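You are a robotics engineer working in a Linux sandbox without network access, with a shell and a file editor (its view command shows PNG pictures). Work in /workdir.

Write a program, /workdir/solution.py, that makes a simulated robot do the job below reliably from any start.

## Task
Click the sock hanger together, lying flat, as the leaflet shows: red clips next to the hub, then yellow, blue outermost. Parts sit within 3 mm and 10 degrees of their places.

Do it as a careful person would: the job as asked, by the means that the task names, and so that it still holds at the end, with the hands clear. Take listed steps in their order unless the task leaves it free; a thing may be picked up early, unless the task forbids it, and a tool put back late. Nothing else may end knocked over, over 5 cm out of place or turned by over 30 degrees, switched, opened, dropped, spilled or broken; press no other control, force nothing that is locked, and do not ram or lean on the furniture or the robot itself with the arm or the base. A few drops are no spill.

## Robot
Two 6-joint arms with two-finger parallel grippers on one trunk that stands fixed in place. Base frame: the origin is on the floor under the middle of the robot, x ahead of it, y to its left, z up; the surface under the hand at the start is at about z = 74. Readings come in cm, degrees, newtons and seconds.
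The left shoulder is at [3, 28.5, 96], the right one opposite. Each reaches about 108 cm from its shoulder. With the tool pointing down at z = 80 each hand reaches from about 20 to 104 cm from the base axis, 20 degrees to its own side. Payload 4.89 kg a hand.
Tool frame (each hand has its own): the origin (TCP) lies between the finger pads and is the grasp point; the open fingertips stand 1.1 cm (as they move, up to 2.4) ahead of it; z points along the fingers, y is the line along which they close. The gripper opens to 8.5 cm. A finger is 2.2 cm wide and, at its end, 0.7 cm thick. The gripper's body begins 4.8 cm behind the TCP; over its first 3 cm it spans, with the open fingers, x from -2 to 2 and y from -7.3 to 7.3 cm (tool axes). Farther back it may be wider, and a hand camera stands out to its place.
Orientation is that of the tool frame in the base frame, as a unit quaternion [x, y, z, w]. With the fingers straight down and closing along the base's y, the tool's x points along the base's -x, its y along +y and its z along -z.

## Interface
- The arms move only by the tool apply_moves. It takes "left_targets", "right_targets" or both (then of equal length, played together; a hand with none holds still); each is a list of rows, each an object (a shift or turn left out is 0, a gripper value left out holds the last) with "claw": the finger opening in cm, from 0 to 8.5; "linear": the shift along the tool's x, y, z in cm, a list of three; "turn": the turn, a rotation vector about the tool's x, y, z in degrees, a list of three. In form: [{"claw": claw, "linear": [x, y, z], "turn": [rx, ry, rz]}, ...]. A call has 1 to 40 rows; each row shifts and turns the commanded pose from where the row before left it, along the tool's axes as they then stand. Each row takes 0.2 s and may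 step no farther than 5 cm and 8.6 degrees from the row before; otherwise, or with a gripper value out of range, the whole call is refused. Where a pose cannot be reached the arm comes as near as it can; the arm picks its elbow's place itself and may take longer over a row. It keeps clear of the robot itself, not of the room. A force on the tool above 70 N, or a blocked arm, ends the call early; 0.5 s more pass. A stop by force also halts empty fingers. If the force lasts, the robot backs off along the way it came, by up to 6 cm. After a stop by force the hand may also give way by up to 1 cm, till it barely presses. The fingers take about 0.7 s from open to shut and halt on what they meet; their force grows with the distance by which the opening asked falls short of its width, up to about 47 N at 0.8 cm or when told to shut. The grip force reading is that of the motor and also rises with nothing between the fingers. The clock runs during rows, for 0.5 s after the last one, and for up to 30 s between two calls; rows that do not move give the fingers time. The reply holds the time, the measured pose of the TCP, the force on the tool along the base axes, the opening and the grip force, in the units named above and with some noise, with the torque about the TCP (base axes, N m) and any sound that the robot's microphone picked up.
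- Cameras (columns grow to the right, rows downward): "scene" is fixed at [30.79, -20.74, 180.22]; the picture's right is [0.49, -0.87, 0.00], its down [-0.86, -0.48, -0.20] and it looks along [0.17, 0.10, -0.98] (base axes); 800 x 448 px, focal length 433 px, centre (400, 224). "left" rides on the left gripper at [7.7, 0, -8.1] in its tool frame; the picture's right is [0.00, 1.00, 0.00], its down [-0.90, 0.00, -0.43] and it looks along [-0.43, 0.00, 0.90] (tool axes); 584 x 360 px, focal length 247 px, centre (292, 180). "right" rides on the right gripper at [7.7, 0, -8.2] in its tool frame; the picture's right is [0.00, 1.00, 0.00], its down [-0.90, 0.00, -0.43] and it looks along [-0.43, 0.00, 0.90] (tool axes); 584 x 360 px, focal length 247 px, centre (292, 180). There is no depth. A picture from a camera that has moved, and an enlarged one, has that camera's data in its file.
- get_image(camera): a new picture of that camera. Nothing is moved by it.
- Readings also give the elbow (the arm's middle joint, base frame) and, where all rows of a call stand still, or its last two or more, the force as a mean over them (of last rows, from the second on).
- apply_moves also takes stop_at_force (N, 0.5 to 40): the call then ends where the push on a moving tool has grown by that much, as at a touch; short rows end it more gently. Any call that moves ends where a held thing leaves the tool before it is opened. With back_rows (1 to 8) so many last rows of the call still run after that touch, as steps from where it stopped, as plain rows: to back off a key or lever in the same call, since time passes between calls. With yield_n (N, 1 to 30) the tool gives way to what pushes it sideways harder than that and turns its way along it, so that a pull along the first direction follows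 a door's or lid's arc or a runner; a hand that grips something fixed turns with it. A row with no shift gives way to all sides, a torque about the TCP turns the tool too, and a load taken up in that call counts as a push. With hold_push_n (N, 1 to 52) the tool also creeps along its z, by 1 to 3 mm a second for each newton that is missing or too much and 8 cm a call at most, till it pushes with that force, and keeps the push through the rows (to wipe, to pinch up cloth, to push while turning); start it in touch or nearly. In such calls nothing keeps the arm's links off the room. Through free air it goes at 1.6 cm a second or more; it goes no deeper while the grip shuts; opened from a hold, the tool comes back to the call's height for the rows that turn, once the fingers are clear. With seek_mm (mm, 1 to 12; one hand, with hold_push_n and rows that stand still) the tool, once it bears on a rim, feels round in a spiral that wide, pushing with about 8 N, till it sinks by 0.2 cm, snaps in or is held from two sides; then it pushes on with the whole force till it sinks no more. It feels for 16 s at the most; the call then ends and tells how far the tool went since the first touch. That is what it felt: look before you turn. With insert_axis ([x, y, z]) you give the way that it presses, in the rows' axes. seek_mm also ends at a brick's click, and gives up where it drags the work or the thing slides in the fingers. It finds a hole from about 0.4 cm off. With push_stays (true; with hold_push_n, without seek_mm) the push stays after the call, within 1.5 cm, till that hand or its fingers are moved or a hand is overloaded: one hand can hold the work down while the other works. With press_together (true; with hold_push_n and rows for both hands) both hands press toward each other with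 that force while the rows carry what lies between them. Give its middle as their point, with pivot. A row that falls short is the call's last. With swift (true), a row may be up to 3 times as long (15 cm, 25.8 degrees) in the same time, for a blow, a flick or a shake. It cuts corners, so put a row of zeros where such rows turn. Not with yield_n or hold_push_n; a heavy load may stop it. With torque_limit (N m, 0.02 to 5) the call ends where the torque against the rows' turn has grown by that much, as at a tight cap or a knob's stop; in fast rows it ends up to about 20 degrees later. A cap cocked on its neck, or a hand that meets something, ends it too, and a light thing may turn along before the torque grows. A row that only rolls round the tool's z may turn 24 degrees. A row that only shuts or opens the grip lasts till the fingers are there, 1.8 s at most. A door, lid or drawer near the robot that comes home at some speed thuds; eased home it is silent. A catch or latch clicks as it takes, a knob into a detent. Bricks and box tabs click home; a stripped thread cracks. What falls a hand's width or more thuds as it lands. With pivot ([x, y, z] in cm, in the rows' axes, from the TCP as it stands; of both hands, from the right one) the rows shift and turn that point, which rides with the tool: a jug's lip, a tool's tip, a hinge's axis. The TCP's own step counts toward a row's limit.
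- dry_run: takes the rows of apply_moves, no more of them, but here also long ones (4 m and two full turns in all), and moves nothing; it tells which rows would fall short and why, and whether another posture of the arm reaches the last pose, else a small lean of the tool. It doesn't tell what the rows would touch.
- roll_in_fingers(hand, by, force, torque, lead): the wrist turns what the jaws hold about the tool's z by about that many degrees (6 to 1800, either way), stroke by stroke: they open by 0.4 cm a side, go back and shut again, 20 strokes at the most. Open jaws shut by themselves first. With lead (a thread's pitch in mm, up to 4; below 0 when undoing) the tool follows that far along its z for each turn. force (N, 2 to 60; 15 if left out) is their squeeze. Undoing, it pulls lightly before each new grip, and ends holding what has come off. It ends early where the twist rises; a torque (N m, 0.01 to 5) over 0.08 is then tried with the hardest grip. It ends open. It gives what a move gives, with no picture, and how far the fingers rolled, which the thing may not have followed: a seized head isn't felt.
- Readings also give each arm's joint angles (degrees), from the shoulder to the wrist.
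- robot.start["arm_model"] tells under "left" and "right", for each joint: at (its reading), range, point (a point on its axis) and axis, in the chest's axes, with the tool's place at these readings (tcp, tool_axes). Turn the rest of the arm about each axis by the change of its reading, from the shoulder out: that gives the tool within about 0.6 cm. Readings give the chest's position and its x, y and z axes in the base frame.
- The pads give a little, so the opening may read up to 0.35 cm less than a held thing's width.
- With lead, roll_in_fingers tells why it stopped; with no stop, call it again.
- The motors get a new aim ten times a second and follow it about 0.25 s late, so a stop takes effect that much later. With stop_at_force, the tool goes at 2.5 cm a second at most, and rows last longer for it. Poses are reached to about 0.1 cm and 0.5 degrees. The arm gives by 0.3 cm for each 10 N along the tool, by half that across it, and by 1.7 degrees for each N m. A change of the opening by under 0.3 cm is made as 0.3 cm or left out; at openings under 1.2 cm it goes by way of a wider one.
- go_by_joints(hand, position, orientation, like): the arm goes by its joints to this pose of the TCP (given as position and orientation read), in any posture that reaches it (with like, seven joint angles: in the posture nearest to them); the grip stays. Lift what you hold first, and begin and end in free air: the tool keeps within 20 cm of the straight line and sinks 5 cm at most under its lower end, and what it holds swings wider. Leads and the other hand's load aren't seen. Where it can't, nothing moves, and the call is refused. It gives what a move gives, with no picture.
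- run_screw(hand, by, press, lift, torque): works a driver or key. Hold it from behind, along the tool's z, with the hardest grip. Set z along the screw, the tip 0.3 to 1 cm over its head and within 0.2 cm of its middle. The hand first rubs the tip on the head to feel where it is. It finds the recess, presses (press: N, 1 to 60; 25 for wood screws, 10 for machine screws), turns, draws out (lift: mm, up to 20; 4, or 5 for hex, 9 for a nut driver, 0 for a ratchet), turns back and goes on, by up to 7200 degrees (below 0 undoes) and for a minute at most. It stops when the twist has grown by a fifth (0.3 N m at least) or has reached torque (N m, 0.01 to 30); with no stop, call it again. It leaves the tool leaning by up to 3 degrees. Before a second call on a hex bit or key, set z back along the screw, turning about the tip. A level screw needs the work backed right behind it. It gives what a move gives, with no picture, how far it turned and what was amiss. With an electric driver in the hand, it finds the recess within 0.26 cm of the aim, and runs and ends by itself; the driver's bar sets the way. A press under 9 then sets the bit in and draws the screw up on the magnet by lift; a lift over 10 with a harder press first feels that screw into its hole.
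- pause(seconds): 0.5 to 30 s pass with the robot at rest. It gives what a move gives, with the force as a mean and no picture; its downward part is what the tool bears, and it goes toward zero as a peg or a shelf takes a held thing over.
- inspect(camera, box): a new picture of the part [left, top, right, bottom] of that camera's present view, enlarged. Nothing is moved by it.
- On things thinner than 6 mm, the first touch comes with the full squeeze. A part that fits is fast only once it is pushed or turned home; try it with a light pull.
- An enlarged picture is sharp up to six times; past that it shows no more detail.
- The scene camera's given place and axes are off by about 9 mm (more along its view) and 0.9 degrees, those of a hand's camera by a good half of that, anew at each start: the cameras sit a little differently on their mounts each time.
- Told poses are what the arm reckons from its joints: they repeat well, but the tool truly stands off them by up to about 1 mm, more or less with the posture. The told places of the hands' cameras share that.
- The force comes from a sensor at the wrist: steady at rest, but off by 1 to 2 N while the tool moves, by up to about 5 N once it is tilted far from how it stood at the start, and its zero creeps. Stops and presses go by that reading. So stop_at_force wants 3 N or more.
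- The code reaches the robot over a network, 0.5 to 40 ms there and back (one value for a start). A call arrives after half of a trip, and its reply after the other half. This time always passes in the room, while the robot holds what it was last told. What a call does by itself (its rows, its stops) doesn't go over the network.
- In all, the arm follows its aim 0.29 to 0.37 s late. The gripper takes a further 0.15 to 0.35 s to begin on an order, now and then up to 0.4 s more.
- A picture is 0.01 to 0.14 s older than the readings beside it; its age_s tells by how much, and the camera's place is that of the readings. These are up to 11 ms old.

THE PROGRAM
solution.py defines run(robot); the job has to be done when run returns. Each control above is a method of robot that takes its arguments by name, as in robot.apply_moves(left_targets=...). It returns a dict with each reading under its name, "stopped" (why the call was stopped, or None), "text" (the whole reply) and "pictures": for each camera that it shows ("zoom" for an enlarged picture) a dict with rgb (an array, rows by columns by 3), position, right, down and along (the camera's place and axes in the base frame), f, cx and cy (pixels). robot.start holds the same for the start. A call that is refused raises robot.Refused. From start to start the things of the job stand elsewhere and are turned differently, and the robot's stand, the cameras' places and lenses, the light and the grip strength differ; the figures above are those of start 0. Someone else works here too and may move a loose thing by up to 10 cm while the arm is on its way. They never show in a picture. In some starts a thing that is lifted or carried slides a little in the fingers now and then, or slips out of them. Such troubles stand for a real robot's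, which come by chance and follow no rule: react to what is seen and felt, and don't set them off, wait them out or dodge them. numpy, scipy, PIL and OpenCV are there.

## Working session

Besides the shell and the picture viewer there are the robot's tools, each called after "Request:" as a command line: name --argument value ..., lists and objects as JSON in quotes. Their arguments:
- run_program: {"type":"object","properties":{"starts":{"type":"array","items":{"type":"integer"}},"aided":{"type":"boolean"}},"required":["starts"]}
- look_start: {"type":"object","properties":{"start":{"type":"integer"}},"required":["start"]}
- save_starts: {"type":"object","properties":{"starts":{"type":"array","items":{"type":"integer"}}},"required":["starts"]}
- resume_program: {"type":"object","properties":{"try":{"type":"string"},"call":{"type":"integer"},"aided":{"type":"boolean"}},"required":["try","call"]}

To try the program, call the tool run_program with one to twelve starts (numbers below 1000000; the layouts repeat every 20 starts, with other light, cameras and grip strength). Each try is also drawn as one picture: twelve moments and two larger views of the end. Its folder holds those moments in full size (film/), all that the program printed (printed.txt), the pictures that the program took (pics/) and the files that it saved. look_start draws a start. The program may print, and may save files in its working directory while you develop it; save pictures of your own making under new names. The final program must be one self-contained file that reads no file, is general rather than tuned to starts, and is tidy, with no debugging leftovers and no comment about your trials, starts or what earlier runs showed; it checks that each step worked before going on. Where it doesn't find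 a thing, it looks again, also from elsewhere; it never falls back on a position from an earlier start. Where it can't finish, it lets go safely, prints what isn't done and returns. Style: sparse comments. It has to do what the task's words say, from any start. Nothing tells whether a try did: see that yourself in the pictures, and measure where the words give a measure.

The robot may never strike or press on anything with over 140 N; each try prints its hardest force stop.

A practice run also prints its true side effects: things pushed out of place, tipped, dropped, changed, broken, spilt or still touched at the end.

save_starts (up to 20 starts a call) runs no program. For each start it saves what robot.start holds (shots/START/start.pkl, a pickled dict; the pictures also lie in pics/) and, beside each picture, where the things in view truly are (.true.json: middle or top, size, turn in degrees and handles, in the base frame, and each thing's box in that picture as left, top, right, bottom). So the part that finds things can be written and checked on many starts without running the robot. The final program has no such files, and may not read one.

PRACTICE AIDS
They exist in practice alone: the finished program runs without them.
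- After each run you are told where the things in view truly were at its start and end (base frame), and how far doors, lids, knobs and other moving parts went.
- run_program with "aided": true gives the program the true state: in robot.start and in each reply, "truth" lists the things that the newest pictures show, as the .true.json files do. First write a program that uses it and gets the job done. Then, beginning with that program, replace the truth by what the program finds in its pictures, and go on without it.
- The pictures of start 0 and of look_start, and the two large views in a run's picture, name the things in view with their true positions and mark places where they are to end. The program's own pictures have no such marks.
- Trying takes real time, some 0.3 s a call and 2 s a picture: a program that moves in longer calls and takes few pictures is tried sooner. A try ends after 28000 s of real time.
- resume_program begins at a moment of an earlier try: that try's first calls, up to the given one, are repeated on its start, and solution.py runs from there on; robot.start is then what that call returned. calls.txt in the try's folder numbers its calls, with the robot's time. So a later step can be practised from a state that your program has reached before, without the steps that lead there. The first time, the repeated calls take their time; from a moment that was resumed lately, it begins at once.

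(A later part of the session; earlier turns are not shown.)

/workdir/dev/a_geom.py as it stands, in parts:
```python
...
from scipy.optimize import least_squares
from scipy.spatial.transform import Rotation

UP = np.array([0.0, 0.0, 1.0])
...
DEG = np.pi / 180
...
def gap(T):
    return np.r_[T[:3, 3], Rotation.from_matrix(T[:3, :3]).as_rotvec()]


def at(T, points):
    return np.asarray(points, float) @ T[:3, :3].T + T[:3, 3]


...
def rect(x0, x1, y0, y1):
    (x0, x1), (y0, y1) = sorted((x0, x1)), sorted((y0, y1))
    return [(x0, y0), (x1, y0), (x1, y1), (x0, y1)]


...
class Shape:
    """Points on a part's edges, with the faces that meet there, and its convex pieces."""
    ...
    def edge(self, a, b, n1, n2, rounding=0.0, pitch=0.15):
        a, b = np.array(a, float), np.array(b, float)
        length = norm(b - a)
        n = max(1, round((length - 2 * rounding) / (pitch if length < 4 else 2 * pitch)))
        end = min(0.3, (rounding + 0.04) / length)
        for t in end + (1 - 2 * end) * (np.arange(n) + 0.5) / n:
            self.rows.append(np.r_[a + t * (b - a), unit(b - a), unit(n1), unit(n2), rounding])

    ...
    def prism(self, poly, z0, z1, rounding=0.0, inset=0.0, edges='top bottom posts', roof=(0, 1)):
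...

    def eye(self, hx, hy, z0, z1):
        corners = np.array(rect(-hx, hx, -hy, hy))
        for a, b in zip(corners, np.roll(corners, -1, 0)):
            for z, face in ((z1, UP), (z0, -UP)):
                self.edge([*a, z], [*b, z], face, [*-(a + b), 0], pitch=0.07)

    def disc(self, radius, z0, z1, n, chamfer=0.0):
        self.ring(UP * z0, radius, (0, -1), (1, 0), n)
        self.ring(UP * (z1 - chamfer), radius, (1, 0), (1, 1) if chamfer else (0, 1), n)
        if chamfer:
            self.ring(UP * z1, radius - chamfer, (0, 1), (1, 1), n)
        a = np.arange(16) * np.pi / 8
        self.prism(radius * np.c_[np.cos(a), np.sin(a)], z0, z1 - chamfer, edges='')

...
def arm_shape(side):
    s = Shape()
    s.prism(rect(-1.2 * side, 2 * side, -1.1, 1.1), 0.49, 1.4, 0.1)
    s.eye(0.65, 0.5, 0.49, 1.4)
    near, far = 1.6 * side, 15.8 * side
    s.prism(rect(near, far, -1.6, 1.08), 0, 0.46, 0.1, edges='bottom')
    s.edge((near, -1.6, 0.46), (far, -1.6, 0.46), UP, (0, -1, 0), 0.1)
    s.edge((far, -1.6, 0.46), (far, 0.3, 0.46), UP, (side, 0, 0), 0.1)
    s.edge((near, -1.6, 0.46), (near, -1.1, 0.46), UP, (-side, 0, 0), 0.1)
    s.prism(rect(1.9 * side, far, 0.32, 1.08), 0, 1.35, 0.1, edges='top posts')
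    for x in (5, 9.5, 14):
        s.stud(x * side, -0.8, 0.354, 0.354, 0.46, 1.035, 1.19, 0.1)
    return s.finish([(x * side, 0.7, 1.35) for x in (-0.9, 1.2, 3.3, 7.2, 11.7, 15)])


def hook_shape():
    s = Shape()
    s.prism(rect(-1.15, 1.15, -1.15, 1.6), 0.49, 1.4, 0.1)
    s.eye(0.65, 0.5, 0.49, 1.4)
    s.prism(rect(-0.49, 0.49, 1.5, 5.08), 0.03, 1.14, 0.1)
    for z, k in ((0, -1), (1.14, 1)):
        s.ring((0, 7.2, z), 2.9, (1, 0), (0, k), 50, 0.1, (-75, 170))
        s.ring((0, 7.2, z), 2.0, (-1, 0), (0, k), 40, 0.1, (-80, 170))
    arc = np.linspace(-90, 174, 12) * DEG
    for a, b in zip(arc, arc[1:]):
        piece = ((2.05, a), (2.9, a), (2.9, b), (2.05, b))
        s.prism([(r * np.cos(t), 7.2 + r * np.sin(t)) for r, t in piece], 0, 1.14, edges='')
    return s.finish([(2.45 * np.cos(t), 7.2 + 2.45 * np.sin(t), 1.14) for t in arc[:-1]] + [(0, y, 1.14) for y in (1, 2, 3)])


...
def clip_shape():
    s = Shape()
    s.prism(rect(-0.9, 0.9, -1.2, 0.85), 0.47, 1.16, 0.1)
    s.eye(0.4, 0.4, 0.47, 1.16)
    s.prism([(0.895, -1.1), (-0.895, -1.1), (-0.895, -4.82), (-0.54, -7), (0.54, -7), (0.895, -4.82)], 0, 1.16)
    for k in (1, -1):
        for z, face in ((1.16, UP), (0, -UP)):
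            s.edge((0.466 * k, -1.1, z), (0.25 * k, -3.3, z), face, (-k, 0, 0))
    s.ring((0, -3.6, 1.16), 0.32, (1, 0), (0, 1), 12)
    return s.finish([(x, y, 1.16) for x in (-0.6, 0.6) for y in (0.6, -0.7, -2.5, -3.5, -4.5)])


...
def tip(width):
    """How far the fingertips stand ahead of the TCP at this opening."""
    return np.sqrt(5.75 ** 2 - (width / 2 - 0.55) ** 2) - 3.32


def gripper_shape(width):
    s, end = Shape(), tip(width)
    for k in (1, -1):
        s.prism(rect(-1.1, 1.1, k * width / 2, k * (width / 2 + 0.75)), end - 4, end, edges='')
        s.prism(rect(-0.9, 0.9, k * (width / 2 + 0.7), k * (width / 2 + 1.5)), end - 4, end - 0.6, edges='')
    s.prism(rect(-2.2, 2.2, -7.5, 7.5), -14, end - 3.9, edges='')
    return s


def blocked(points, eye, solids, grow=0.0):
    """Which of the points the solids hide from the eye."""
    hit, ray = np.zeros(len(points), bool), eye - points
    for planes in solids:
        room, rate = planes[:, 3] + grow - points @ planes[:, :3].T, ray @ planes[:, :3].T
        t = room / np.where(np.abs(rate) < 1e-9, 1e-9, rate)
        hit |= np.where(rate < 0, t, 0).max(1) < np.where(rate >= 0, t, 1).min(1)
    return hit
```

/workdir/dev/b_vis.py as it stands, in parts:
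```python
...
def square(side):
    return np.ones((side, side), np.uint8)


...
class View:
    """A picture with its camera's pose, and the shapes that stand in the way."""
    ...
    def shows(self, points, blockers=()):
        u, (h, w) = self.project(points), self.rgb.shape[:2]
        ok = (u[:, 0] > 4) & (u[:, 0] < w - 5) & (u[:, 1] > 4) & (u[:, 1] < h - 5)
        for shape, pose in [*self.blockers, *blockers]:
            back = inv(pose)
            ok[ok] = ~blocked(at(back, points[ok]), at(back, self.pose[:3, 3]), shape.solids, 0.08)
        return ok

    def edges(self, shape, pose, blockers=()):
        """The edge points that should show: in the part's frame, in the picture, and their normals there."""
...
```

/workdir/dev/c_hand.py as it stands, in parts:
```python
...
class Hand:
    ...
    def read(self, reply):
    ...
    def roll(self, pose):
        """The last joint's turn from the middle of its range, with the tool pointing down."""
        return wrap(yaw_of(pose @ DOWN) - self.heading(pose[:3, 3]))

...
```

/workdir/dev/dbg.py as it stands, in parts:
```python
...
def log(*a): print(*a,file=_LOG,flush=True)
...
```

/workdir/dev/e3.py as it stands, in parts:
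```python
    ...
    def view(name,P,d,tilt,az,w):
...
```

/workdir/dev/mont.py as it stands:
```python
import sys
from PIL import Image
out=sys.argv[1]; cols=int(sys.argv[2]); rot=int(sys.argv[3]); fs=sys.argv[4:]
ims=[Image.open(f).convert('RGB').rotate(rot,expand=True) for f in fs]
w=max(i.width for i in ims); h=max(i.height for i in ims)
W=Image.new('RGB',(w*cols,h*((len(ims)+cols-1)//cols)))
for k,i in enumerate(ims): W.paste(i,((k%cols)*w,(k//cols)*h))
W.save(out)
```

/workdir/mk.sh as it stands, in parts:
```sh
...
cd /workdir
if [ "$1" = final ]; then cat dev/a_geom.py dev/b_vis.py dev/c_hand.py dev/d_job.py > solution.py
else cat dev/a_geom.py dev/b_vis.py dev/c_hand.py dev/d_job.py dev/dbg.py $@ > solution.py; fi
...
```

```bash
cd /workdir/runs && cat > ../ctx.sh <<'E'
#!/bin/bash
# context before each retry
for d in "$@"; do echo "== $d"; grep -B${B:-9} "Trying again\|Stopped" $d/log.txt | sed 's/stopped in row [0-9]* ([a-z]* hand): the force on the tool changed.*/FORCE/; s/<mount<do//; s/  */ /g' | cut -c1-${W:-140}; done
E
chmod +x ../ctx.sh; B=22 ../ctx.sh 011_start3; B=16 ../ctx.sh 011_start18
```

```text
== 011_start3
 t164 l grip<pick<mount [53.34 34.76 77.37] yaw 0 miss [-0.08 0.02 -0.06] F [0.3 0.2 0.5] w 2.27 
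 ov036 pick held hook score 0.92 n 75 moved [0.02 -0.05 0.08 | -0.0 -0.0 -0.2]
 t168 l move<carry<thread [59.7 5.18 80. ] yaw -25 miss [ 0.05 -0.01 -0.04] F [ 0. 0.3 -0.2] w 2.27 
 ov037 thread held hook score 1.00 n 75 moved [-0.00 0.06 0.06 | 3.7 -0.2 -0.2]
 ov038 thread hub score 0.95 n 128 moved [-0.07 0.05 0.02 | 0.0 -0.0 -0.3] at [54.86 7.55 74.02] yaw -116.1 tilt 0.0
 t170 l move<thread<mount [57.59 6.26 77.91] yaw -25 miss [ 0.02 0.02 -0.04] F [ 0. 0. -0.4] w 2.27 
 t171 l feel<thread<mount [57.67 6.23 77.36] yaw -25 miss [ 0.1 -0.01 0.91] F [-0.1 0.2 -0.2] w 2.27 FORCE
 t173 l move<carry<thread [59.77 5.21 79.97] yaw -25 miss [-0.05 0.05 0.02] F [ 0. 0.5 -0.4] w 2.27 
 ov039 thread held hook score 0.97 n 75 moved [0.00 0.01 0.00 | 0.4 -0.0 0.2]
 ov040 thread hub score 0.86 n 128 moved [0.05 0.03 0.01 | -0.0 -0.0 0.2] at [54.86 7.49 74. ] yaw -115.9 tilt 0.0
 t175 l move<thread<mount [57.53 6.19 77.99] yaw -25 miss [-0.05 0. 0.05] F [-0.2 0.5 0.2] w 2.27 
 t176 l feel<thread<mount [57.57 6.15 77.34] yaw -25 miss [-0.01 -0.04 0.9 ] F [ 0.3 -0.2 -0.1] w 2.27 FORCE
 t178 l move<carry<thread [59.85 5.13 79.93] yaw -26 miss [ 0.02 0.02 -0.01] F [-0.2 0.3 -0.3] w 2.27 
 ov041 thread held hook score 0.97 n 75 moved [0.00 0.02 -0.02 | 0.8 -0.2 0.1]
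 ov042 thread hub score 0.91 n 128 moved [-0.00 0.03 -0.02 | -0.1 -0.0 -0.0] at [54.89 7.48 73.98] yaw -116.0 tilt 0.1
 t180 l move<thread<mount [57.58 6.19 77.97] yaw -26 miss [-0.03 0.03 0.02] F [-0.2 -0.1 0. ] w 2.27 
 t182 l feel<thread<mount [57.66 6.12 77.48] yaw -26 miss [ 0.05 -0.04 1.03] F [-0.4 0.3 0.1] w 2.27 FORCE
 THREAD False above seat [0.00 0.07 0.72 | 0.2 0.2 -0.2]
 t184 l move<carry<put_down [61.01 2.77 79.94] yaw -26 miss [-0.06 0.04 -0.01] F [-0.3 0.7 -0.1] w 2.27 
 t187 l feel<put_down<put_aside [61.07 2.76 77.51] yaw -26 miss [0.02 0.02 2.26] F [0.2 0.6 1.5] w 2.27 FORCE
 t188 l let_go<put_down<put_aside [60.99 2.85 77.49] yaw -26 miss [-0.08 0.09 -0.02] F [-0.2 0. 0.1] w 3.28 
 t190 l move<let_go<put_down [61.05 2.79 83.5 ] yaw -26 miss [-0.02 0.03 -0.01] F [ 0.1 0.3 -0.4] w 3.28 
>>> Trying again: the hook needs another grip
== 011_start18
 t141 l feel<pick<mount [59.24 37.41 77.43] yaw 12 miss [-0.02 -0.02 -0.06] F [-0.1 0.3 -0.1] w 3.6 
 t143 l grip<pick<mount [59.24 37.41 77.43] yaw 12 miss [-0.02 -0.02 -0.06] F [0. 0.4 0.3] w 2.19 
 ov032 pick held left arm score 0.93 n 74 moved [-0.02 0.07 -0.04 | -0.6 0.3 0.5]
 t148 l move<carry<thread [43.45 -1.26 80.12] yaw -85 miss [-0.05 0.05 -0.01] F [-0.4 0.9 -0.7] w 2.19 
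 ov033 thread held left arm score 0.87 n 69 moved [0.16 0.04 1.24 | 1.4 -19.5 0.5]
 ov034 thread hub score 0.91 n 188 moved [0.02 0.01 -0.01 | -0.0 0.0 -0.0] at [48.06 -1.85 73.97] yaw -84.9 tilt 0.0
 t150 l move<thread<mount [47.8 0.95 78.07] yaw -86 miss [ 0.08 -0.1 0.79] F [-3.4 2.5 20.8] w 2.19 
 t151 l feel<thread<mount [47.83 0.98 77.55] yaw -86 miss [ 0.11 -0.07 1.77] F [-1.1 1.3 2.8] w 2.19 FORCE
 t154 l move<carry<thread [43.67 -4.27 79.26] yaw -86 miss [-0.02 -0.02 -0.02] F [-0.2 1.1 -0.5] w 2.19 
 ov035 thread held left arm score 0.88 n 67 moved [-0.21 -0.06 -0.69 | 0.2 -1.8 -0.9]
 ov036 thread hub score 0.91 n 180 moved [-0.05 0.02 0.02 | 0.0 0.0 0.1] at [48.08 -1.79 73.99] yaw -84.9 tilt 0.0
 THREAD False above seat [4.78 -4.60 2.49 | -0.2 -1.5 -0.8]
 t156 l move<carry<put_down [39.4 -5.49 80.01] yaw -85 miss [-0.03 -0.01 0.02] F [ 0.3 1.4 -1. ] w 2.19 
 t159 l feel<put_down<put_aside [39.47 -5.47 76.93] yaw -85 miss [0.05 0.01 1.64] F [ 0.2 0.6 -0.9] w 2.19 FORCE
 t161 l let_go<put_down<put_aside [39.47 -5.47 76.94] yaw -85 miss [0. 0. 0.01] F [ 0.1 0.7 -0.4] w 3.2 
 t163 l move<let_go<put_down [39.39 -5.5 82.93] yaw -85 miss [-0.08 -0.03 0. ] F [-0.7 0.3 -0.4] w 3.2 
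>>> Trying again: the left arm needs another grip
--
MOUNTED left arm real 278
 t223 r move<travel<park [ 44.98 -50.09 105.77] yaw -0 miss [-0.02 -0.09 -0.18] F [ 0.2 -0.4 0.5] w 3.25 
 t227 l move<travel<pick [51.52 24.92 83.57] yaw 5 miss [-0.02 -0.07 -0.02] F [-0.5 0.7 0.4] w 3.72 
 ov046 measure hook score 0.98 n 178 moved [0.19 -0.13 -0.14 | 0.5 -0.7 0.3] at [50.93 24.74 74.45] yaw -84.7 tilt 0.9
 t229 l move<pick<mount [51.36 24.82 79.3 ] yaw 5 miss [-0.07 0.03 -0.05] F [-0.3 0.6 0.5] w 3.72 
 t232 l feel<pick<mount [51.37 24.83 77.44] yaw 5 miss [-0.06 0.04 -0.01] F [-0.1 0.5 0.3] w 3.72 
 t233 l grip<pick<mount [51.37 24.83 77.44] yaw 6 miss [-0.06 0.04 -0.01] F [-0.2 0.5 0.3] w 2.31 
 ov047 pick held hook score 0.96 n 76 moved [-0.09 -0.03 0.06 | -0.1 -0.1 -0.2]
 t237 l move<carry<thread [52.97 -6.9 80.05] yaw -8 miss [-0.02 0.05 0.01] F [-0.2 0.7 0.2] w 2.31 
 ov048 thread held hook score 0.91 n 45 moved [0.00 0.54 0.53 | 29.7 1.0 -0.3]
 ov049 thread hub score 0.85 n 133 moved [-0.16 0.11 0.04 | 0.1 -0.1 -0.5] at [48.13 -3.77 73.98] yaw -99.2 tilt 0.1
 THREAD False above seat [2.25 2.94 3.71 | 29.8 1.3 0.4]
 t240 l move<carry<put_down [55.65 -6.25 79.58] yaw -8 miss [ 0.04 -0.05 0.33] F [-1.1 -0.2 8.2] w 2.28 
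 t243 l feel<put_down<put_aside [55.62 -6.26 76.66] yaw -8 miss [ 0. -0.04 2.01] F [ 0.6 -0.1 1.3] w 2.28 FORCE
 t245 l let_go<put_down<put_aside [55.58 -6.24 76.66] yaw -8 miss [-0.04 0.02 0. ] F [0.9 0.1 0.7] w 3.28 
 t248 l move<let_go<put_down [55.66 -6.23 82.67] yaw -8 miss [0.04 0.03 0.01] F [-1. 0.8 -0.8] w 3.28 
>>> Trying again: the hook needs another grip
--
 t290 r feel<thread<mount [47.15 -0.92 77.19] yaw 16 miss [0.05 0.01 0.71] F [ 0.4 0.2 -0.3] w 2.28 FORCE
 t292 r move<carry<thread [50.07 -2.37 79.97] yaw 15 miss [-0.02 0.01 -0.01] F [-0.4 -0.4 -0.8] w 2.28 
 ov057 thread held hook score 0.93 n 99 moved [0.04 0.02 -0.02 | 1.0 -1.2 -1.0]
 ov058 thread hub score 0.87 n 131 moved [-0.04 -0.04 -0.01 | -0.0 -0.0 0.0] at [44.18 -1.74 73.93] yaw -75.0 tilt 0.0
 t294 r move<thread<mount [46.99 -0.93 77.98] yaw 16 miss [-0.09 -0.03 -0.01] F [ 0. -0.1 -0.5] w 2.28 
 t295 r feel<thread<mount [47.02 -0.92 77.62] yaw 16 miss [-0.06 -0.02 1.13] F [ 0.4 0. -0.2] w 2.28 FORCE
 t297 r move<carry<thread [50.1 -2.32 80.01] yaw 17 miss [-0. -0.01 0.02] F [-0.3 0.2 -0.6] w 2.28 
 ov059 thread held hook score 0.94 n 94 moved [-0.02 0.00 0.00 | -0.0 0.2 0.6]
 ov060 thread hub score 0.84 n 132 moved [0.01 0.01 -0.00 | -0.0 -0.0 0.0] at [44.19 -1.74 73.94] yaw -75.0 tilt 0.0
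 t299 r move<thread<mount [47.06 -0.9 78.01] yaw 16 miss [-0.04 0.02 0.02] F [ 0.1 -0.2 0.3] w 2.28 
 t301 r feel<thread<mount [47.18 -0.91 77.2 ] yaw 16 miss [0.08 0.01 0.71] F [0.3 0.2 1.5] w 2.28 FORCE
 THREAD False above seat [0.02 0.12 0.41 | 0.7 -0.2 0.2]
 t303 r move<carry<put_down [52.06 -1.37 79.92] yaw 16 miss [-0.03 -0.07 -0.07] F [-0.2 -0.1 -0.2] w 2.28 
 t306 r feel<put_down<put_aside [52.15 -1.36 77.38] yaw 16 miss [ 0.07 -0.04 2.11] F [-0.5 0.3 1.6] w 2.28 FORCE
 t308 r let_go<put_down<put_aside [52.07 -1.35 77.31] yaw 16 miss [-0.08 0.01 -0.07] F [ 0.3 -0.2 -0.3] w 3.28 
 t310 r move<let_go<put_down [52.09 -1.31 83.36] yaw 16 miss [-0.06 0.05 -0.02] F [-0.2 -0.8 -0.3] w 3.28 
>>> Trying again: the hook needs another grip
--
 t329 r move<let_go<put_down [41.2 -6.92 82.89] yaw 76 miss [-0.01 -0.01 -0.03] F [ 0.2 0.2 -0.1] w 3.2 
 ov063 measure right arm score 0.90 n 270 moved [-0.04 -0.10 -0.00 | 0.1 -0.0 0.3] at [41.52 -5.69 73.94] yaw -104.4 tilt 0.1
 t332 r move<travel<pick [52.07 -1.44 83.5 ] yaw 15 miss [ 0.04 -0.02 -0.04] F [-0.2 0. 0.6] w 3.72 
 ov064 measure hook score 0.91 n 211 moved [-0.06 -0.16 -0.65 | 0.5 -0.2 1.0] at [51.38 -1.53 73.9 ] yaw -74.3 tilt 0.6
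 t334 r move<pick<mount [51.86 -1.44 78.83] yaw 15 miss [ 0. -0.05 0.03] F [0. 0.1 0.1] w 3.72 
 t336 r feel<pick<mount [51.86 -1.4 76.94] yaw 16 miss [ 0. -0.01 0.04] F [-0.5 -0.4 0.5] w 3.72 
 t338 r grip<pick<mount [51.86 -1.4 76.95] yaw 16 miss [ 0. -0.01 0.05] F [-0.3 -0.3 0.4] w 2.31 
 ov065 pick held hook score 0.95 n 97 moved [0.07 -0.08 0.11 | 0.2 0.4 0.8]
 t341 r move<carry<thread [46.81 -7.21 80.08] yaw -15 miss [ 0.01 -0.08 0.01] F [-0.2 0. -0.3] w 2.31 
 ov066 thread held hook score 0.90 n 60 moved [0.01 0.56 0.50 | 29.9 -0.0 -0.3]
 ov067 thread hub score 0.88 n 130 moved [0.01 -0.01 0.02 | 0.0 0.0 -0.0] at [42.03 -3.67 73.97] yaw -104.4 tilt 0.0
 THREAD False above seat [2.32 3.08 3.71 | 30.0 0.4 -0.1]
 t344 r move<carry<put_down [49.76 -6.27 79.53] yaw -15 miss [ 0.04 -0.05 0.3 ] F [-1.9 0.1 5.8] w 2.28 
 t347 r feel<put_down<put_aside [49.8 -6.25 76.61] yaw -15 miss [ 0.06 -0.01 1.99] F [-1.7 1.1 0.2] w 2.28 FORCE
 t349 r let_go<put_down<put_aside [49.76 -6.34 76.6 ] yaw -15 miss [-0.04 -0.09 -0.01] F [-1.1 0.5 -0.9] w 3.28 
 t351 r move<let_go<put_down [49.76 -6.29 82.54] yaw -15 miss [-0.04 -0.04 -0.07] F [-0.5 -0.4 -0.8] w 3.28 
>>> Trying again: the hook needs another grip
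--
 t532 r press [37.37 10.89 77.24] yaw 7 miss [0.07 0.03 0.87] F [-3.3 -2.7 22. ] w 1.8 ['heard: snap']
 t533 r let_go [37.37 10.88 77.24] yaw 7 miss [ 0. -0.01 0. ] F [-0.7 0. 0.1] w 2.81 
 t535 r move<let_go<mount [37.28 10.92 82.39] yaw 7 miss [-0.09 0.03 -0.85] F [-0.1 0.2 -0.4] w 2.81 
 ov105 check clip score 0.91 n 225 moved [-0.03 0.03 0.12 | -0.5 -0.2 0.2] at [37.62 10.83 74.07] yaw -82.9 tilt 0.5
 ov106 check left arm score 0.84 n 177 moved [-0.03 -0.01 0.04 | -0.0 -0.0 -0.4] at [39.51 1.49 73.98] yaw -83.5 tilt 0.1
 CHECK yellow clip of the left arm [0.00 -0.02 0.12 | -0.5 -0.2 0.5]
MOUNTED yellow clip of the left arm real 702
 t540 r move<travel<pick [ 55.7 -34.11 83.74] yaw -1 miss [ 0.03 -0.08 0.05] F [-0.7 0.2 -0.2] w 3.2 
 ov107 measure clip score 0.95 n 225 moved [0.42 0.05 -0.16 | -0.8 0.2 -0.1] at [ 56.2 -34.46 74.52] yaw -91.3 tilt 0.8
 t542 r move<pick<mount [ 55.76 -34.51 79.46] yaw -1 miss [ 0.06 -0.06 0.03] F [-0.2 0.2 0.2] w 3.2 
 t544 r feel<pick<mount [ 55.77 -34.5 77.57] yaw -1 miss [ 0.07 -0.05 0.04] F [-0.6 0.2 0.3] w 3.2 
 t546 r grip<pick<mount [ 55.77 -34.5 77.58] yaw -1 miss [ 0.07 -0.05 0.05] F [-0.5 0.1 0.6] w 0.0 
 ov108 pick held clip score 0.16 n 116 moved [-0.08 -0.46 0.23 | -29.5 -0.0 0.4]
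 t547 r let_go<pick<mount [ 55.76 -34.5 77.58] yaw -1 miss [-0.01 0. 0. ] F [-0.5 0.2 0.6] w 2.81 
 t550 r move<let_go<pick [ 55.78 -34.5 83.57] yaw -1 miss [ 0.01 0. -0.01] F [-0.1 0.2 -0.1] w 2.81 
 ov109 measure clip score 0.00 n 224 moved [-0.87 0.45 0.00 | 0.0 0.0 3.0] at [ 56.67 -33.6 74.52] yaw -88.3 tilt 0.0
>>> Trying again: the blue clip of the right arm is not where it was
```

```bash
cd /workdir/runs && python3 ../dev/mont.py /tmp/s.png 2 0 011_start18/ov047* 011_start18/ov048* 011_start18/ov032* 011_start18/ov033* 011_start3/ov036* 011_start3/ov037* 011_start18/ov065* 011_start18/ov066*
```

```text
(no output)
```

View /tmp/s.png

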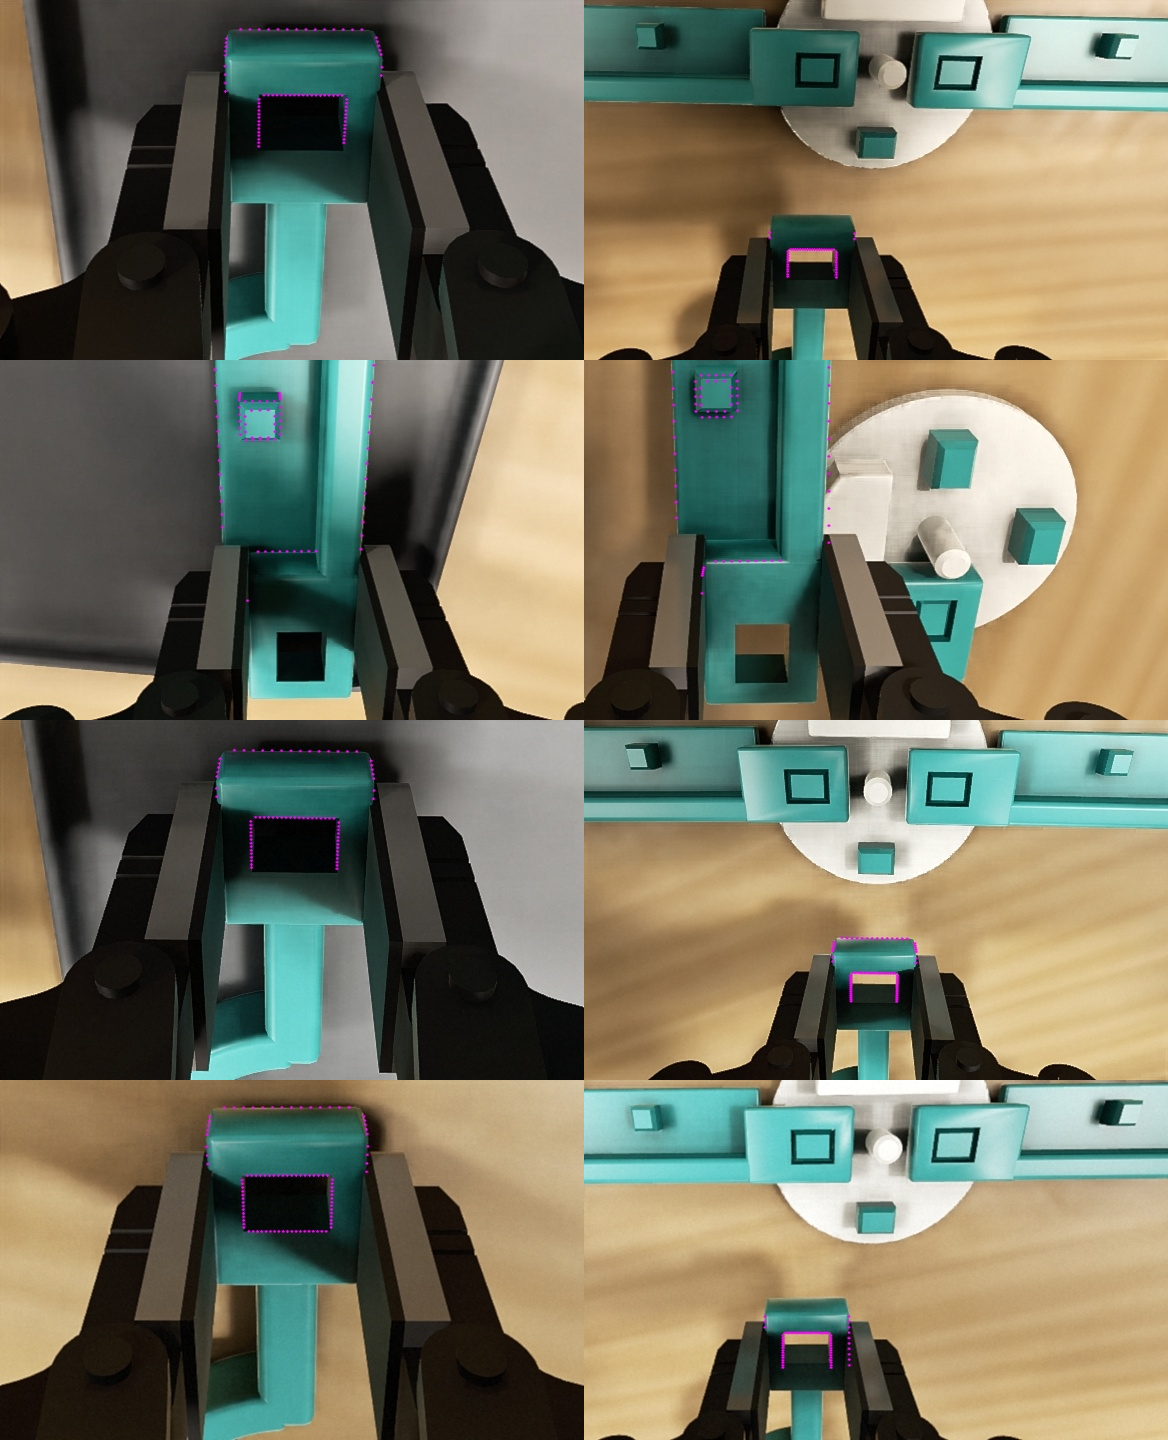

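```bash
cd /workdir/runs && B=7 ../ctx.sh 011_start5 011_start8 011_start16 011_start17; grep -H "thread held" 011_*/log.txt | awk '{gsub(/[\[\]|]/,""); n=NF; if ($(n-5)^2+$(n-4)^2+$(n-3)^2>0.02 || $(n-2)^2+$(n-1)^2+$n^2>4) print}' | cut -c1-130
```

```text
== 011_start5
 t22 r move<travel<survey [ 65.98 -22.04 107.96] yaw 0 miss [-0.02 -0.04 -0.04] F [-0.2 -0.2 -0.1] w 8.51 
survey lost []
 t25 r move<travel<park [ 44.93 -49.9 105.99] yaw 0 miss [-0.07 0.1 -0.01] F [-0.2 0. 0.2] w 8.51 
 t30 l move<travel<calibrate [69.5 0.12 86.44] yaw 0 miss [-0.02 0.01 -0.06] F [-0.5 0.3 -0.3] w 8.51 
 ov014 calibrate hub score 0.88 n 308 moved [-0.02 -0.50 -0.32 | 0.9 -0.1 0.0] at [66.04 0.25 73.68] yaw -103.4 tilt 0.9
 t34 l move<travel<calibrate [68.22 -4.57 81.5 ] yaw -70 miss [-0.01 0.02 0. ] F [-1. 0.6 -0.2] w 8.51 
 ov015 calibrate hub score 0.02 n 311 moved [-1.22 0.75 0.02 | 0.0 0.0 2.7] at [67.53 1.13 74.02] yaw -100.7 tilt 0.0
>>> Trying again: the hub is not where it was
== 011_start8
 t142 l move<pick<mount [62.01 31.98 79.4 ] yaw 5 miss [ 0.09 -0.02 0.06] F [-0.8 -0.1 1. ] w 3.6 
 t144 l feel<pick<mount [62.02 32. 77.47] yaw 5 miss [ 0.1 -0. 0.03] F [-0.9 0.2 0.2] w 3.6 
 t146 l grip<pick<mount [62.02 32. 77.47] yaw 5 miss [ 0.1 -0. 0.03] F [-0.9 0.2 0.3] w 0.0 
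 ov032 pick held left arm score 0.12 n 85 moved [-1.11 -0.06 0.27 | 0.3 27.0 0.9]
 t148 l let_go<pick<mount [62.02 32. 77.47] yaw 5 miss [0. 0. 0.] F [-0.9 0.2 0.2] w 3.2 
 t150 l move<let_go<pick [62. 31.99 83.43] yaw 5 miss [-0.02 -0.01 -0.04] F [-0.5 0.6 -0.5] w 3.2 
 ov033 measure left arm score 0.16 n 194 moved [-0.83 1.85 0.00 | -0.1 0.0 1.5] at [62.23 33.88 74.44] yaw 6.4 tilt 0.1
>>> Trying again: the left arm is not where it was
--
 t157 l move<pick<mount [62.79 25.94 79.39] yaw -1 miss [ 0.04 -0.06 0.04] F [-0.6 0.2 0. ] w 3.6 
 t160 l feel<pick<mount [62.81 25.95 77.41] yaw -2 miss [ 0.06 -0.05 -0.04] F [-0.8 0. 0.4] w 3.6 
 t161 l grip<pick<mount [62.81 25.95 77.41] yaw -2 miss [ 0.06 -0.05 -0.04] F [-0.8 0.1 0.5] w 2.21 
 ov036 pick held left arm score 0.91 n 74 moved [-0.07 -0.08 -0.00 | -0.2 0.2 -0.3]
 t163 l move<carry<thread [62.04 22.5 80.56] yaw -14 miss [ 5.52 28.68 0.52] F [-0.5 0.8 0. ] w 0.0 stopped in row 5 (left hand): the held t
 t164 l let_go<keep_hold<carry [62.05 22.49 80.56] yaw -14 miss [ 0.01 -0.01 0. ] F [-0.3 0.6 -0.1] w 3.2 
 t166 l move<let_go<keep_hold [62.08 22.48 86.61] yaw -14 miss [ 0.04 -0.02 0.05] F [-0.4 0.5 0.7] w 3.2 
>>> Trying again: the left arm slipped out
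--
 ov040 thread held left arm score 0.41 n 22 moved [-0.43 0.15 -3.52 | 0.3 18.1 0.9]
 t184 l thread [65.77 -7.16 79.55] yaw -119 miss [ 0.02 0.01 -0.01] F [-0.9 0.7 0.5] w 2.69 
 THREAD False above seat [4.97 4.45 3.20 | -0.4 -0.1 0.1]
 t186 l move<carry<put_down [66.79 3.4 79.5 ] yaw -119 miss [-0.03 -0.05 -0.06] F [-0.5 0.2 0.2] w 2.69 
 t190 l feel<put_down<put_aside [66.89 3.4 76.44] yaw -119 miss [ 0.08 -0.03 1.6 ] F [-0.3 -0.1 1.9] w 2.69 FORCE
 t191 l let_go<put_down<put_aside [66.89 3.4 76.44] yaw -119 miss [0. 0. 0.] F [-0.2 0. 1. ] w 3.67 
 t193 l move<let_go<put_down [66.82 3.43 82.46] yaw -119 miss [-0.07 0.03 0.02] F [-0.7 0.6 0.8] w 3.67 
>>> Trying again: the left arm needs another grip
--
 t339 r move<let_go<mount [ 51.18 -13.39 82.19] yaw -16 miss [-0.01 0.02 -0.89] F [ 0.2 -0.3 -0.1] w 2.79 
 ov066 check clip score 0.96 n 224 moved [-0.03 0.02 0.07 | -0.2 0.0 -0.5] at [ 51.63 -13.52 74.06] yaw -106.0 tilt 0.2
 ov067 check right arm score 0.93 n 166 moved [-0.02 0.04 0.02 | -0.0 -0.0 -0.3] at [53.75 -8.92 74.01] yaw -105.7 tilt 0.1
 CHECK red clip of the right arm [-0.00 0.00 0.07 | -0.2 0.0 -0.3]
MOUNTED red clip of the right arm real 424
 t342 r move<travel<pick [ 66.68 -33.57 82.91] yaw -1 miss [0.07 0.03 0.04] F [ 0.1 -0.2 0.1] w 3.2 
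 ov068 measure clip score 0.00 n 208 moved [-1.57 0.32 0.00 | 0.0 0.0 3.0] at [ 67.46 -32.04 73.85] yaw -87.9 tilt 0.0
>>> Trying again: the red clip of the left arm is not where it was
== 011_start16
 t186 l move<let_go<mount [71.47 9.27 81.5 ] yaw 20 miss [-0.04 0.07 -1.46] F [-0.3 -0.2 0.8] w 3.36 
 ov047 check hook score 0.93 n 165 moved [0.06 0.13 -0.00 | 0.8 -0.3 -0.2] at [70.93 9.12 73.97] yaw -70.1 tilt 0.8
 ov048 check hub score 0.94 n 71 moved [0.05 0.09 0.01 | 0.0 0.0 -0.0] at [68.64 8.29 73.98] yaw -69.9 tilt 0.0
 CHECK hook [0.00 0.03 -0.00 | 0.8 -0.3 -0.2]
MOUNTED hook real 239
 t190 l move<travel<pick [59.2 34.55 83.34] yaw 30 miss [-0.02 -0.04 -0. ] F [-0.1 -0.9 0.7] w 6.88 
 ov049 measure cover score 0.49 n 164 moved [-0.07 0.10 0.42 | -0.1 -0.1 -3.0] at [59.27 34.7 75.5 ] yaw -63.0 tilt 0.1
>>> Trying again: the cover is not where it was
== 011_start17
 t136 l move<pick<mount [65.61 50.55 78.98] yaw -6 miss [-0.02 -0.04 0.05] F [ 1. -0.5 0. ] w 3.6 
 t138 l feel<pick<mount [65.74 50.54 77.06] yaw -6 miss [ 0.06 -0.02 0.03] F [ 1.2 0.1 -0.2] w 3.6 
 t140 l grip<pick<mount [65.73 50.54 77.06] yaw -6 miss [ 0.05 -0.02 0.03] F [ 1.3 0.8 -0.1] w 2.73 
 ov031 pick held left arm score 0.76 n 99 moved [-0.05 0.29 0.18 | -0.8 -1.2 1.4]
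 t141 l let_go<pick<mount [65.74 50.54 77.07] yaw -6 miss [0.01 0. 0.01] F [1.4 0. 0. ] w 3.18 
 t143 l move<let_go<pick [65.71 50.54 83.06] yaw -6 miss [-0.02 0. 0. ] F [ 1.3 0.2 -1.1] w 3.18 
 ov032 measure left arm score 0.94 n 309 moved [-0.32 0.34 0.47 | 0.9 1.9 0.9] at [66.76 50.75 74.52] yaw -5.1 tilt 0.3
>>> Trying again: the fingers did not get the left arm
011_start16/log.txt:  ov033 thread held right arm score 0.96 n 114 moved -0.13 0.03 0.19  0.2 0.7 -1.3
011_start16/log.txt:  ov045 thread held hook score 0.91 n 104 moved 0.02 0.13 -0.10  3.0 -0.2 -0.1
011_start17/log.txt:  ov041 thread held hook score 0.99 n 74 moved -0.00 0.07 -0.02  2.3 -0.3 0.5
011_start17/log.txt:  ov053 thread held clip score 0.93 n 121 moved 0.00 -0.09 -0.32  -4.4 -0.1 0.0
011_start17/log.txt:  ov059 thread held clip score 0.92 n 124 moved -0.00 0.08 -0.07  3.5 0.4 -0.3
011_start17/log.txt:  ov083 thread held clip score 0.95 n 121 moved 0.02 -0.10 -0.32  -5.0 -0.4 -0.2
011_start18/log.txt:  ov033 thread held left arm score 0.87 n 69 moved 0.16 0.04 1.24  1.4 -19.5 0.5
011_start18/log.txt:  ov035 thread held left arm score 0.88 n 67 moved -0.21 -0.06 -0.69  0.2 -1.8 -0.9
011_start18/log.txt:  ov048 thread held hook score 0.91 n 45 moved 0.00 0.54 0.53  29.7 1.0 -0.3
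011_start18/log.txt:  ov055 thread held hook score 0.96 n 94 moved -0.01 0.14 -0.09  3.3 0.4 0.2
011_start18/log.txt:  ov066 thread held hook score 0.90 n 60 moved 0.01 0.56 0.50  29.9 -0.0 -0.3
011_start18/log.txt:  ov073 thread held hook score 0.94 n 101 moved 0.07 0.15 -0.11  2.6 -1.4 -1.9
011_start18/log.txt:  ov085 thread held clip score 0.90 n 120 moved -0.00 0.05 -0.04  2.3 0.1 0.1
011_start18/log.txt:  ov103 thread held clip score 0.95 n 120 moved -0.02 0.16 -0.19  8.0 0.7 0.5
011_start18/log.txt:  ov119 thread held clip score 0.97 n 118 moved 0.02 0.05 -0.02  2.4 -0.3 -0.3
011_start3/log.txt:  ov025 thread held right arm score 1.00 n 105 moved -0.01 -0.01 -0.00  -0.8 3.8 -0.2
011_start3/log.txt:  ov037 thread held hook score 1.00 n 75 moved -0.00 0.06 0.06  3.7 -0.2 -0.2
011_start3/log.txt:  ov048 thread held hook score 0.96 n 94 moved -0.01 0.09 -0.05  2.0 0.2 0.3
011_start3/log.txt:  ov090 thread held clip score 0.91 n 95 moved -0.01 0.05 0.10  3.2 0.2 0.1
011_start5/log.txt:  ov036 thread held left arm score 0.90 n 71 moved -0.16 -0.01 -0.47  -0.2 5.7 -0.1
011_start5/log.txt:  ov038 thread held left arm score 0.95 n 74 moved 0.08 0.01 0.42  0.2 -3.3 0.4
011_start5/log.txt:  ov044 thread held hook score 1.00 n 75 moved 0.01 0.06 0.01  2.4 -0.3 -0.2
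011_start8/log.txt:  ov040 thread held left arm score 0.41 n 22 moved -0.43 0.15 -3.52  0.3 18.1 0.9
011_start8/log.txt:  ov052 thread held hook score 0.93 n 88 moved 0.02 -0.05 -0.05  -2.0 -0.3 0.0
```

```bash
cd /workdir && python3 - <<'E'
g=open('dev/a_geom.py').read()
g=g.replace("from scipy.spatial.transform","from scipy.spatial import ConvexHull\nfrom scipy.spatial.transform")
a=g.index("    def eye(self"); b=g.index("    def disc(self")
g=g[:a]+'''    def tab(self, x0, x1, y0, y1, hx, hy, z0, z1):
        """A block with an eye through it at the origin."""
        self.prism(rect(x0, x1, y0, y1), z0, z1, 0.1)
        self.solids.pop()
        for bar in ((x0, -hx, y0, y1), (hx, x1, y0, y1), (x0, x1, y0, -hy), (x0, x1, hy, y1)):
            self.prism(rect(*bar), z0, z1, edges='')
        corners = np.array(rect(-hx, hx, -hy, hy))
        for a, b in zip(corners, np.roll(corners, -1, 0)):
            for z, face in ((z1, UP), (z0, -UP)):
                self.edge([*a, z], [*b, z], face, [*-(a + b), 0], pitch=0.07)

'''+g[b:]
g=g.replace('''    s.prism(rect(-1.2 * side, 2 * side, -1.1, 1.1), 0.49, 1.4, 0.1)
    s.eye(0.65, 0.5, 0.49, 1.4)
''','''    s.tab(*sorted((-1.2 * side, 2 * side)), -1.1, 1.1, 0.65, 0.5, 0.49, 1.4)
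''')
g=g.replace('''    s.prism(rect(-1.15, 1.15, -1.15, 1.6), 0.49, 1.4, 0.1)
    s.eye(0.65, 0.5, 0.49, 1.4)
''','''    s.tab(-1.15, 1.15, -1.15, 1.6, 0.65, 0.5, 0.49, 1.4)
''')
g=g.replace('''    s.prism(rect(-0.9, 0.9, -1.2, 0.85), 0.47, 1.16, 0.1)
    s.eye(0.4, 0.4, 0.47, 1.16)
''','''    s.tab(-0.9, 0.9, -1.2, 0.85, 0.4, 0.4, 0.47, 1.16)
''')
a=g.index("def gripper_shape"); b=g.index("def blocked")
g=g[:a]+'''def gripper_shape(width):
    s, end, half = Shape(), tip(width), width / 2
    for k in (1, -1):
        s.prism(rect(-1.1, 1.1, k * half, k * (half + 0.75)), end - 3.9, end, edges='')
        s.prism(rect(-0.9, 0.9, k * (half + 0.7), k * (half + 1.4)), end - 4, end - 0.6, edges='')
        link = [(x, k * y, z) for x in (-2, 2)
                for y, z in ((half + 0.2, end - 3.8), (half + 4, end - 3.8), (0.6, -6), (7.5, -6))]
        s.solids.append(ConvexHull(link).equations * (1, 1, 1, -1))
    s.prism(rect(-2, 2, -7.5, 7.5), -14, -4.8, edges='')
    return s


'''+g[b:]
open('dev/a_geom.py','w').write(g)
E
cat > dev/off.py <<'E'
import sys,pickle,time,glob,re
exec(open('/workdir/dev/a_geom.py').read()); exec(open('/workdir/dev/b_vis.py').read()); exec(open('/workdir/dev/c_hand.py').read()); exec(open('/workdir/dev/d_job.py').read())
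def f3(T):
    g=gap(T); return '[%5.2f %5.2f %5.2f | %4.1f %4.1f %4.1f]'%(*g[:3],*g[3:]/DEG)
def load(run):
    return pickle.load(open(f'/workdir/runs/{run}/views.pkl','rb'))
def mkview(d):
    T=d['told']
    pic=dict(rgb=cv2.imdecode(d['jpg'],1),f=d['f'],cx=d['centre'][0]+.5,cy=d['centre'][1]+.5,right=T[:3,0],down=T[:3,1],along=T[:3,2],position=T[:3,3])
    v=View(pic,inv(T)@d['pose']); v.tool=d['tool']; v.blockers.append((gripper_shape(d['width']),v.tool)); return v
def draw(view,items,k=1.0):
    img=cv2.resize(view.rgb,None,fx=k,fy=k,interpolation=cv2.INTER_CUBIC)
    for (shape,pose,bl),col in zip(items,[(255,0,255),(255,128,0),(0,0,255)]*4):
        for q in view.edges(shape,pose,bl)[1]:
            cv2.circle(img,tuple(np.round(((q+.5)*k-.5)*8).astype(int)),7,col,-1,cv2.LINE_AA,3)
    return img
def sheet(ims,cols=2,out='/tmp/s.png'):
    while len(ims)%cols: ims.append(ims[0]*0)
    cv2.imwrite(out,np.vstack([np.hstack(ims[k:k+cols]) for k in range(0,len(ims),cols)])[...,::-1])
E
cat > /tmp/t.py <<'E'
exec(open('/workdir/dev/off.py').read())
V=load('011_start18'); ims=[]
pick=[d for d in V if d['n'] in (33,47,107,108)]+[d for d in V if d['who']=='find'][:1]+[d for d in V if d['who']=='pick' and d['width']>5][:2]+[d for d in V if d['who']=='check'][:1]
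for d in pick:
    v=mkview(d); h,w=v.rgb.shape[:2]
    uu=np.dstack(np.meshgrid(np.arange(w),np.arange(h))).reshape(-1,2)
    P=at(v.pose,np.c_[(uu-v.centre)/v.f,np.ones(len(uu))]*40)
    m=(~v.shows(P)).reshape(h,w).astype(np.uint8)
    im=(255*(v.rgb/255)**0.6).astype(np.uint8); im[cv2.morphologyEx(m,cv2.MORPH_GRADIENT,square(2))>0]=(255,0,0); ims.append(im)
sheet(ims)
E
python3 /tmp/t.py
```

```text
(no output)
```

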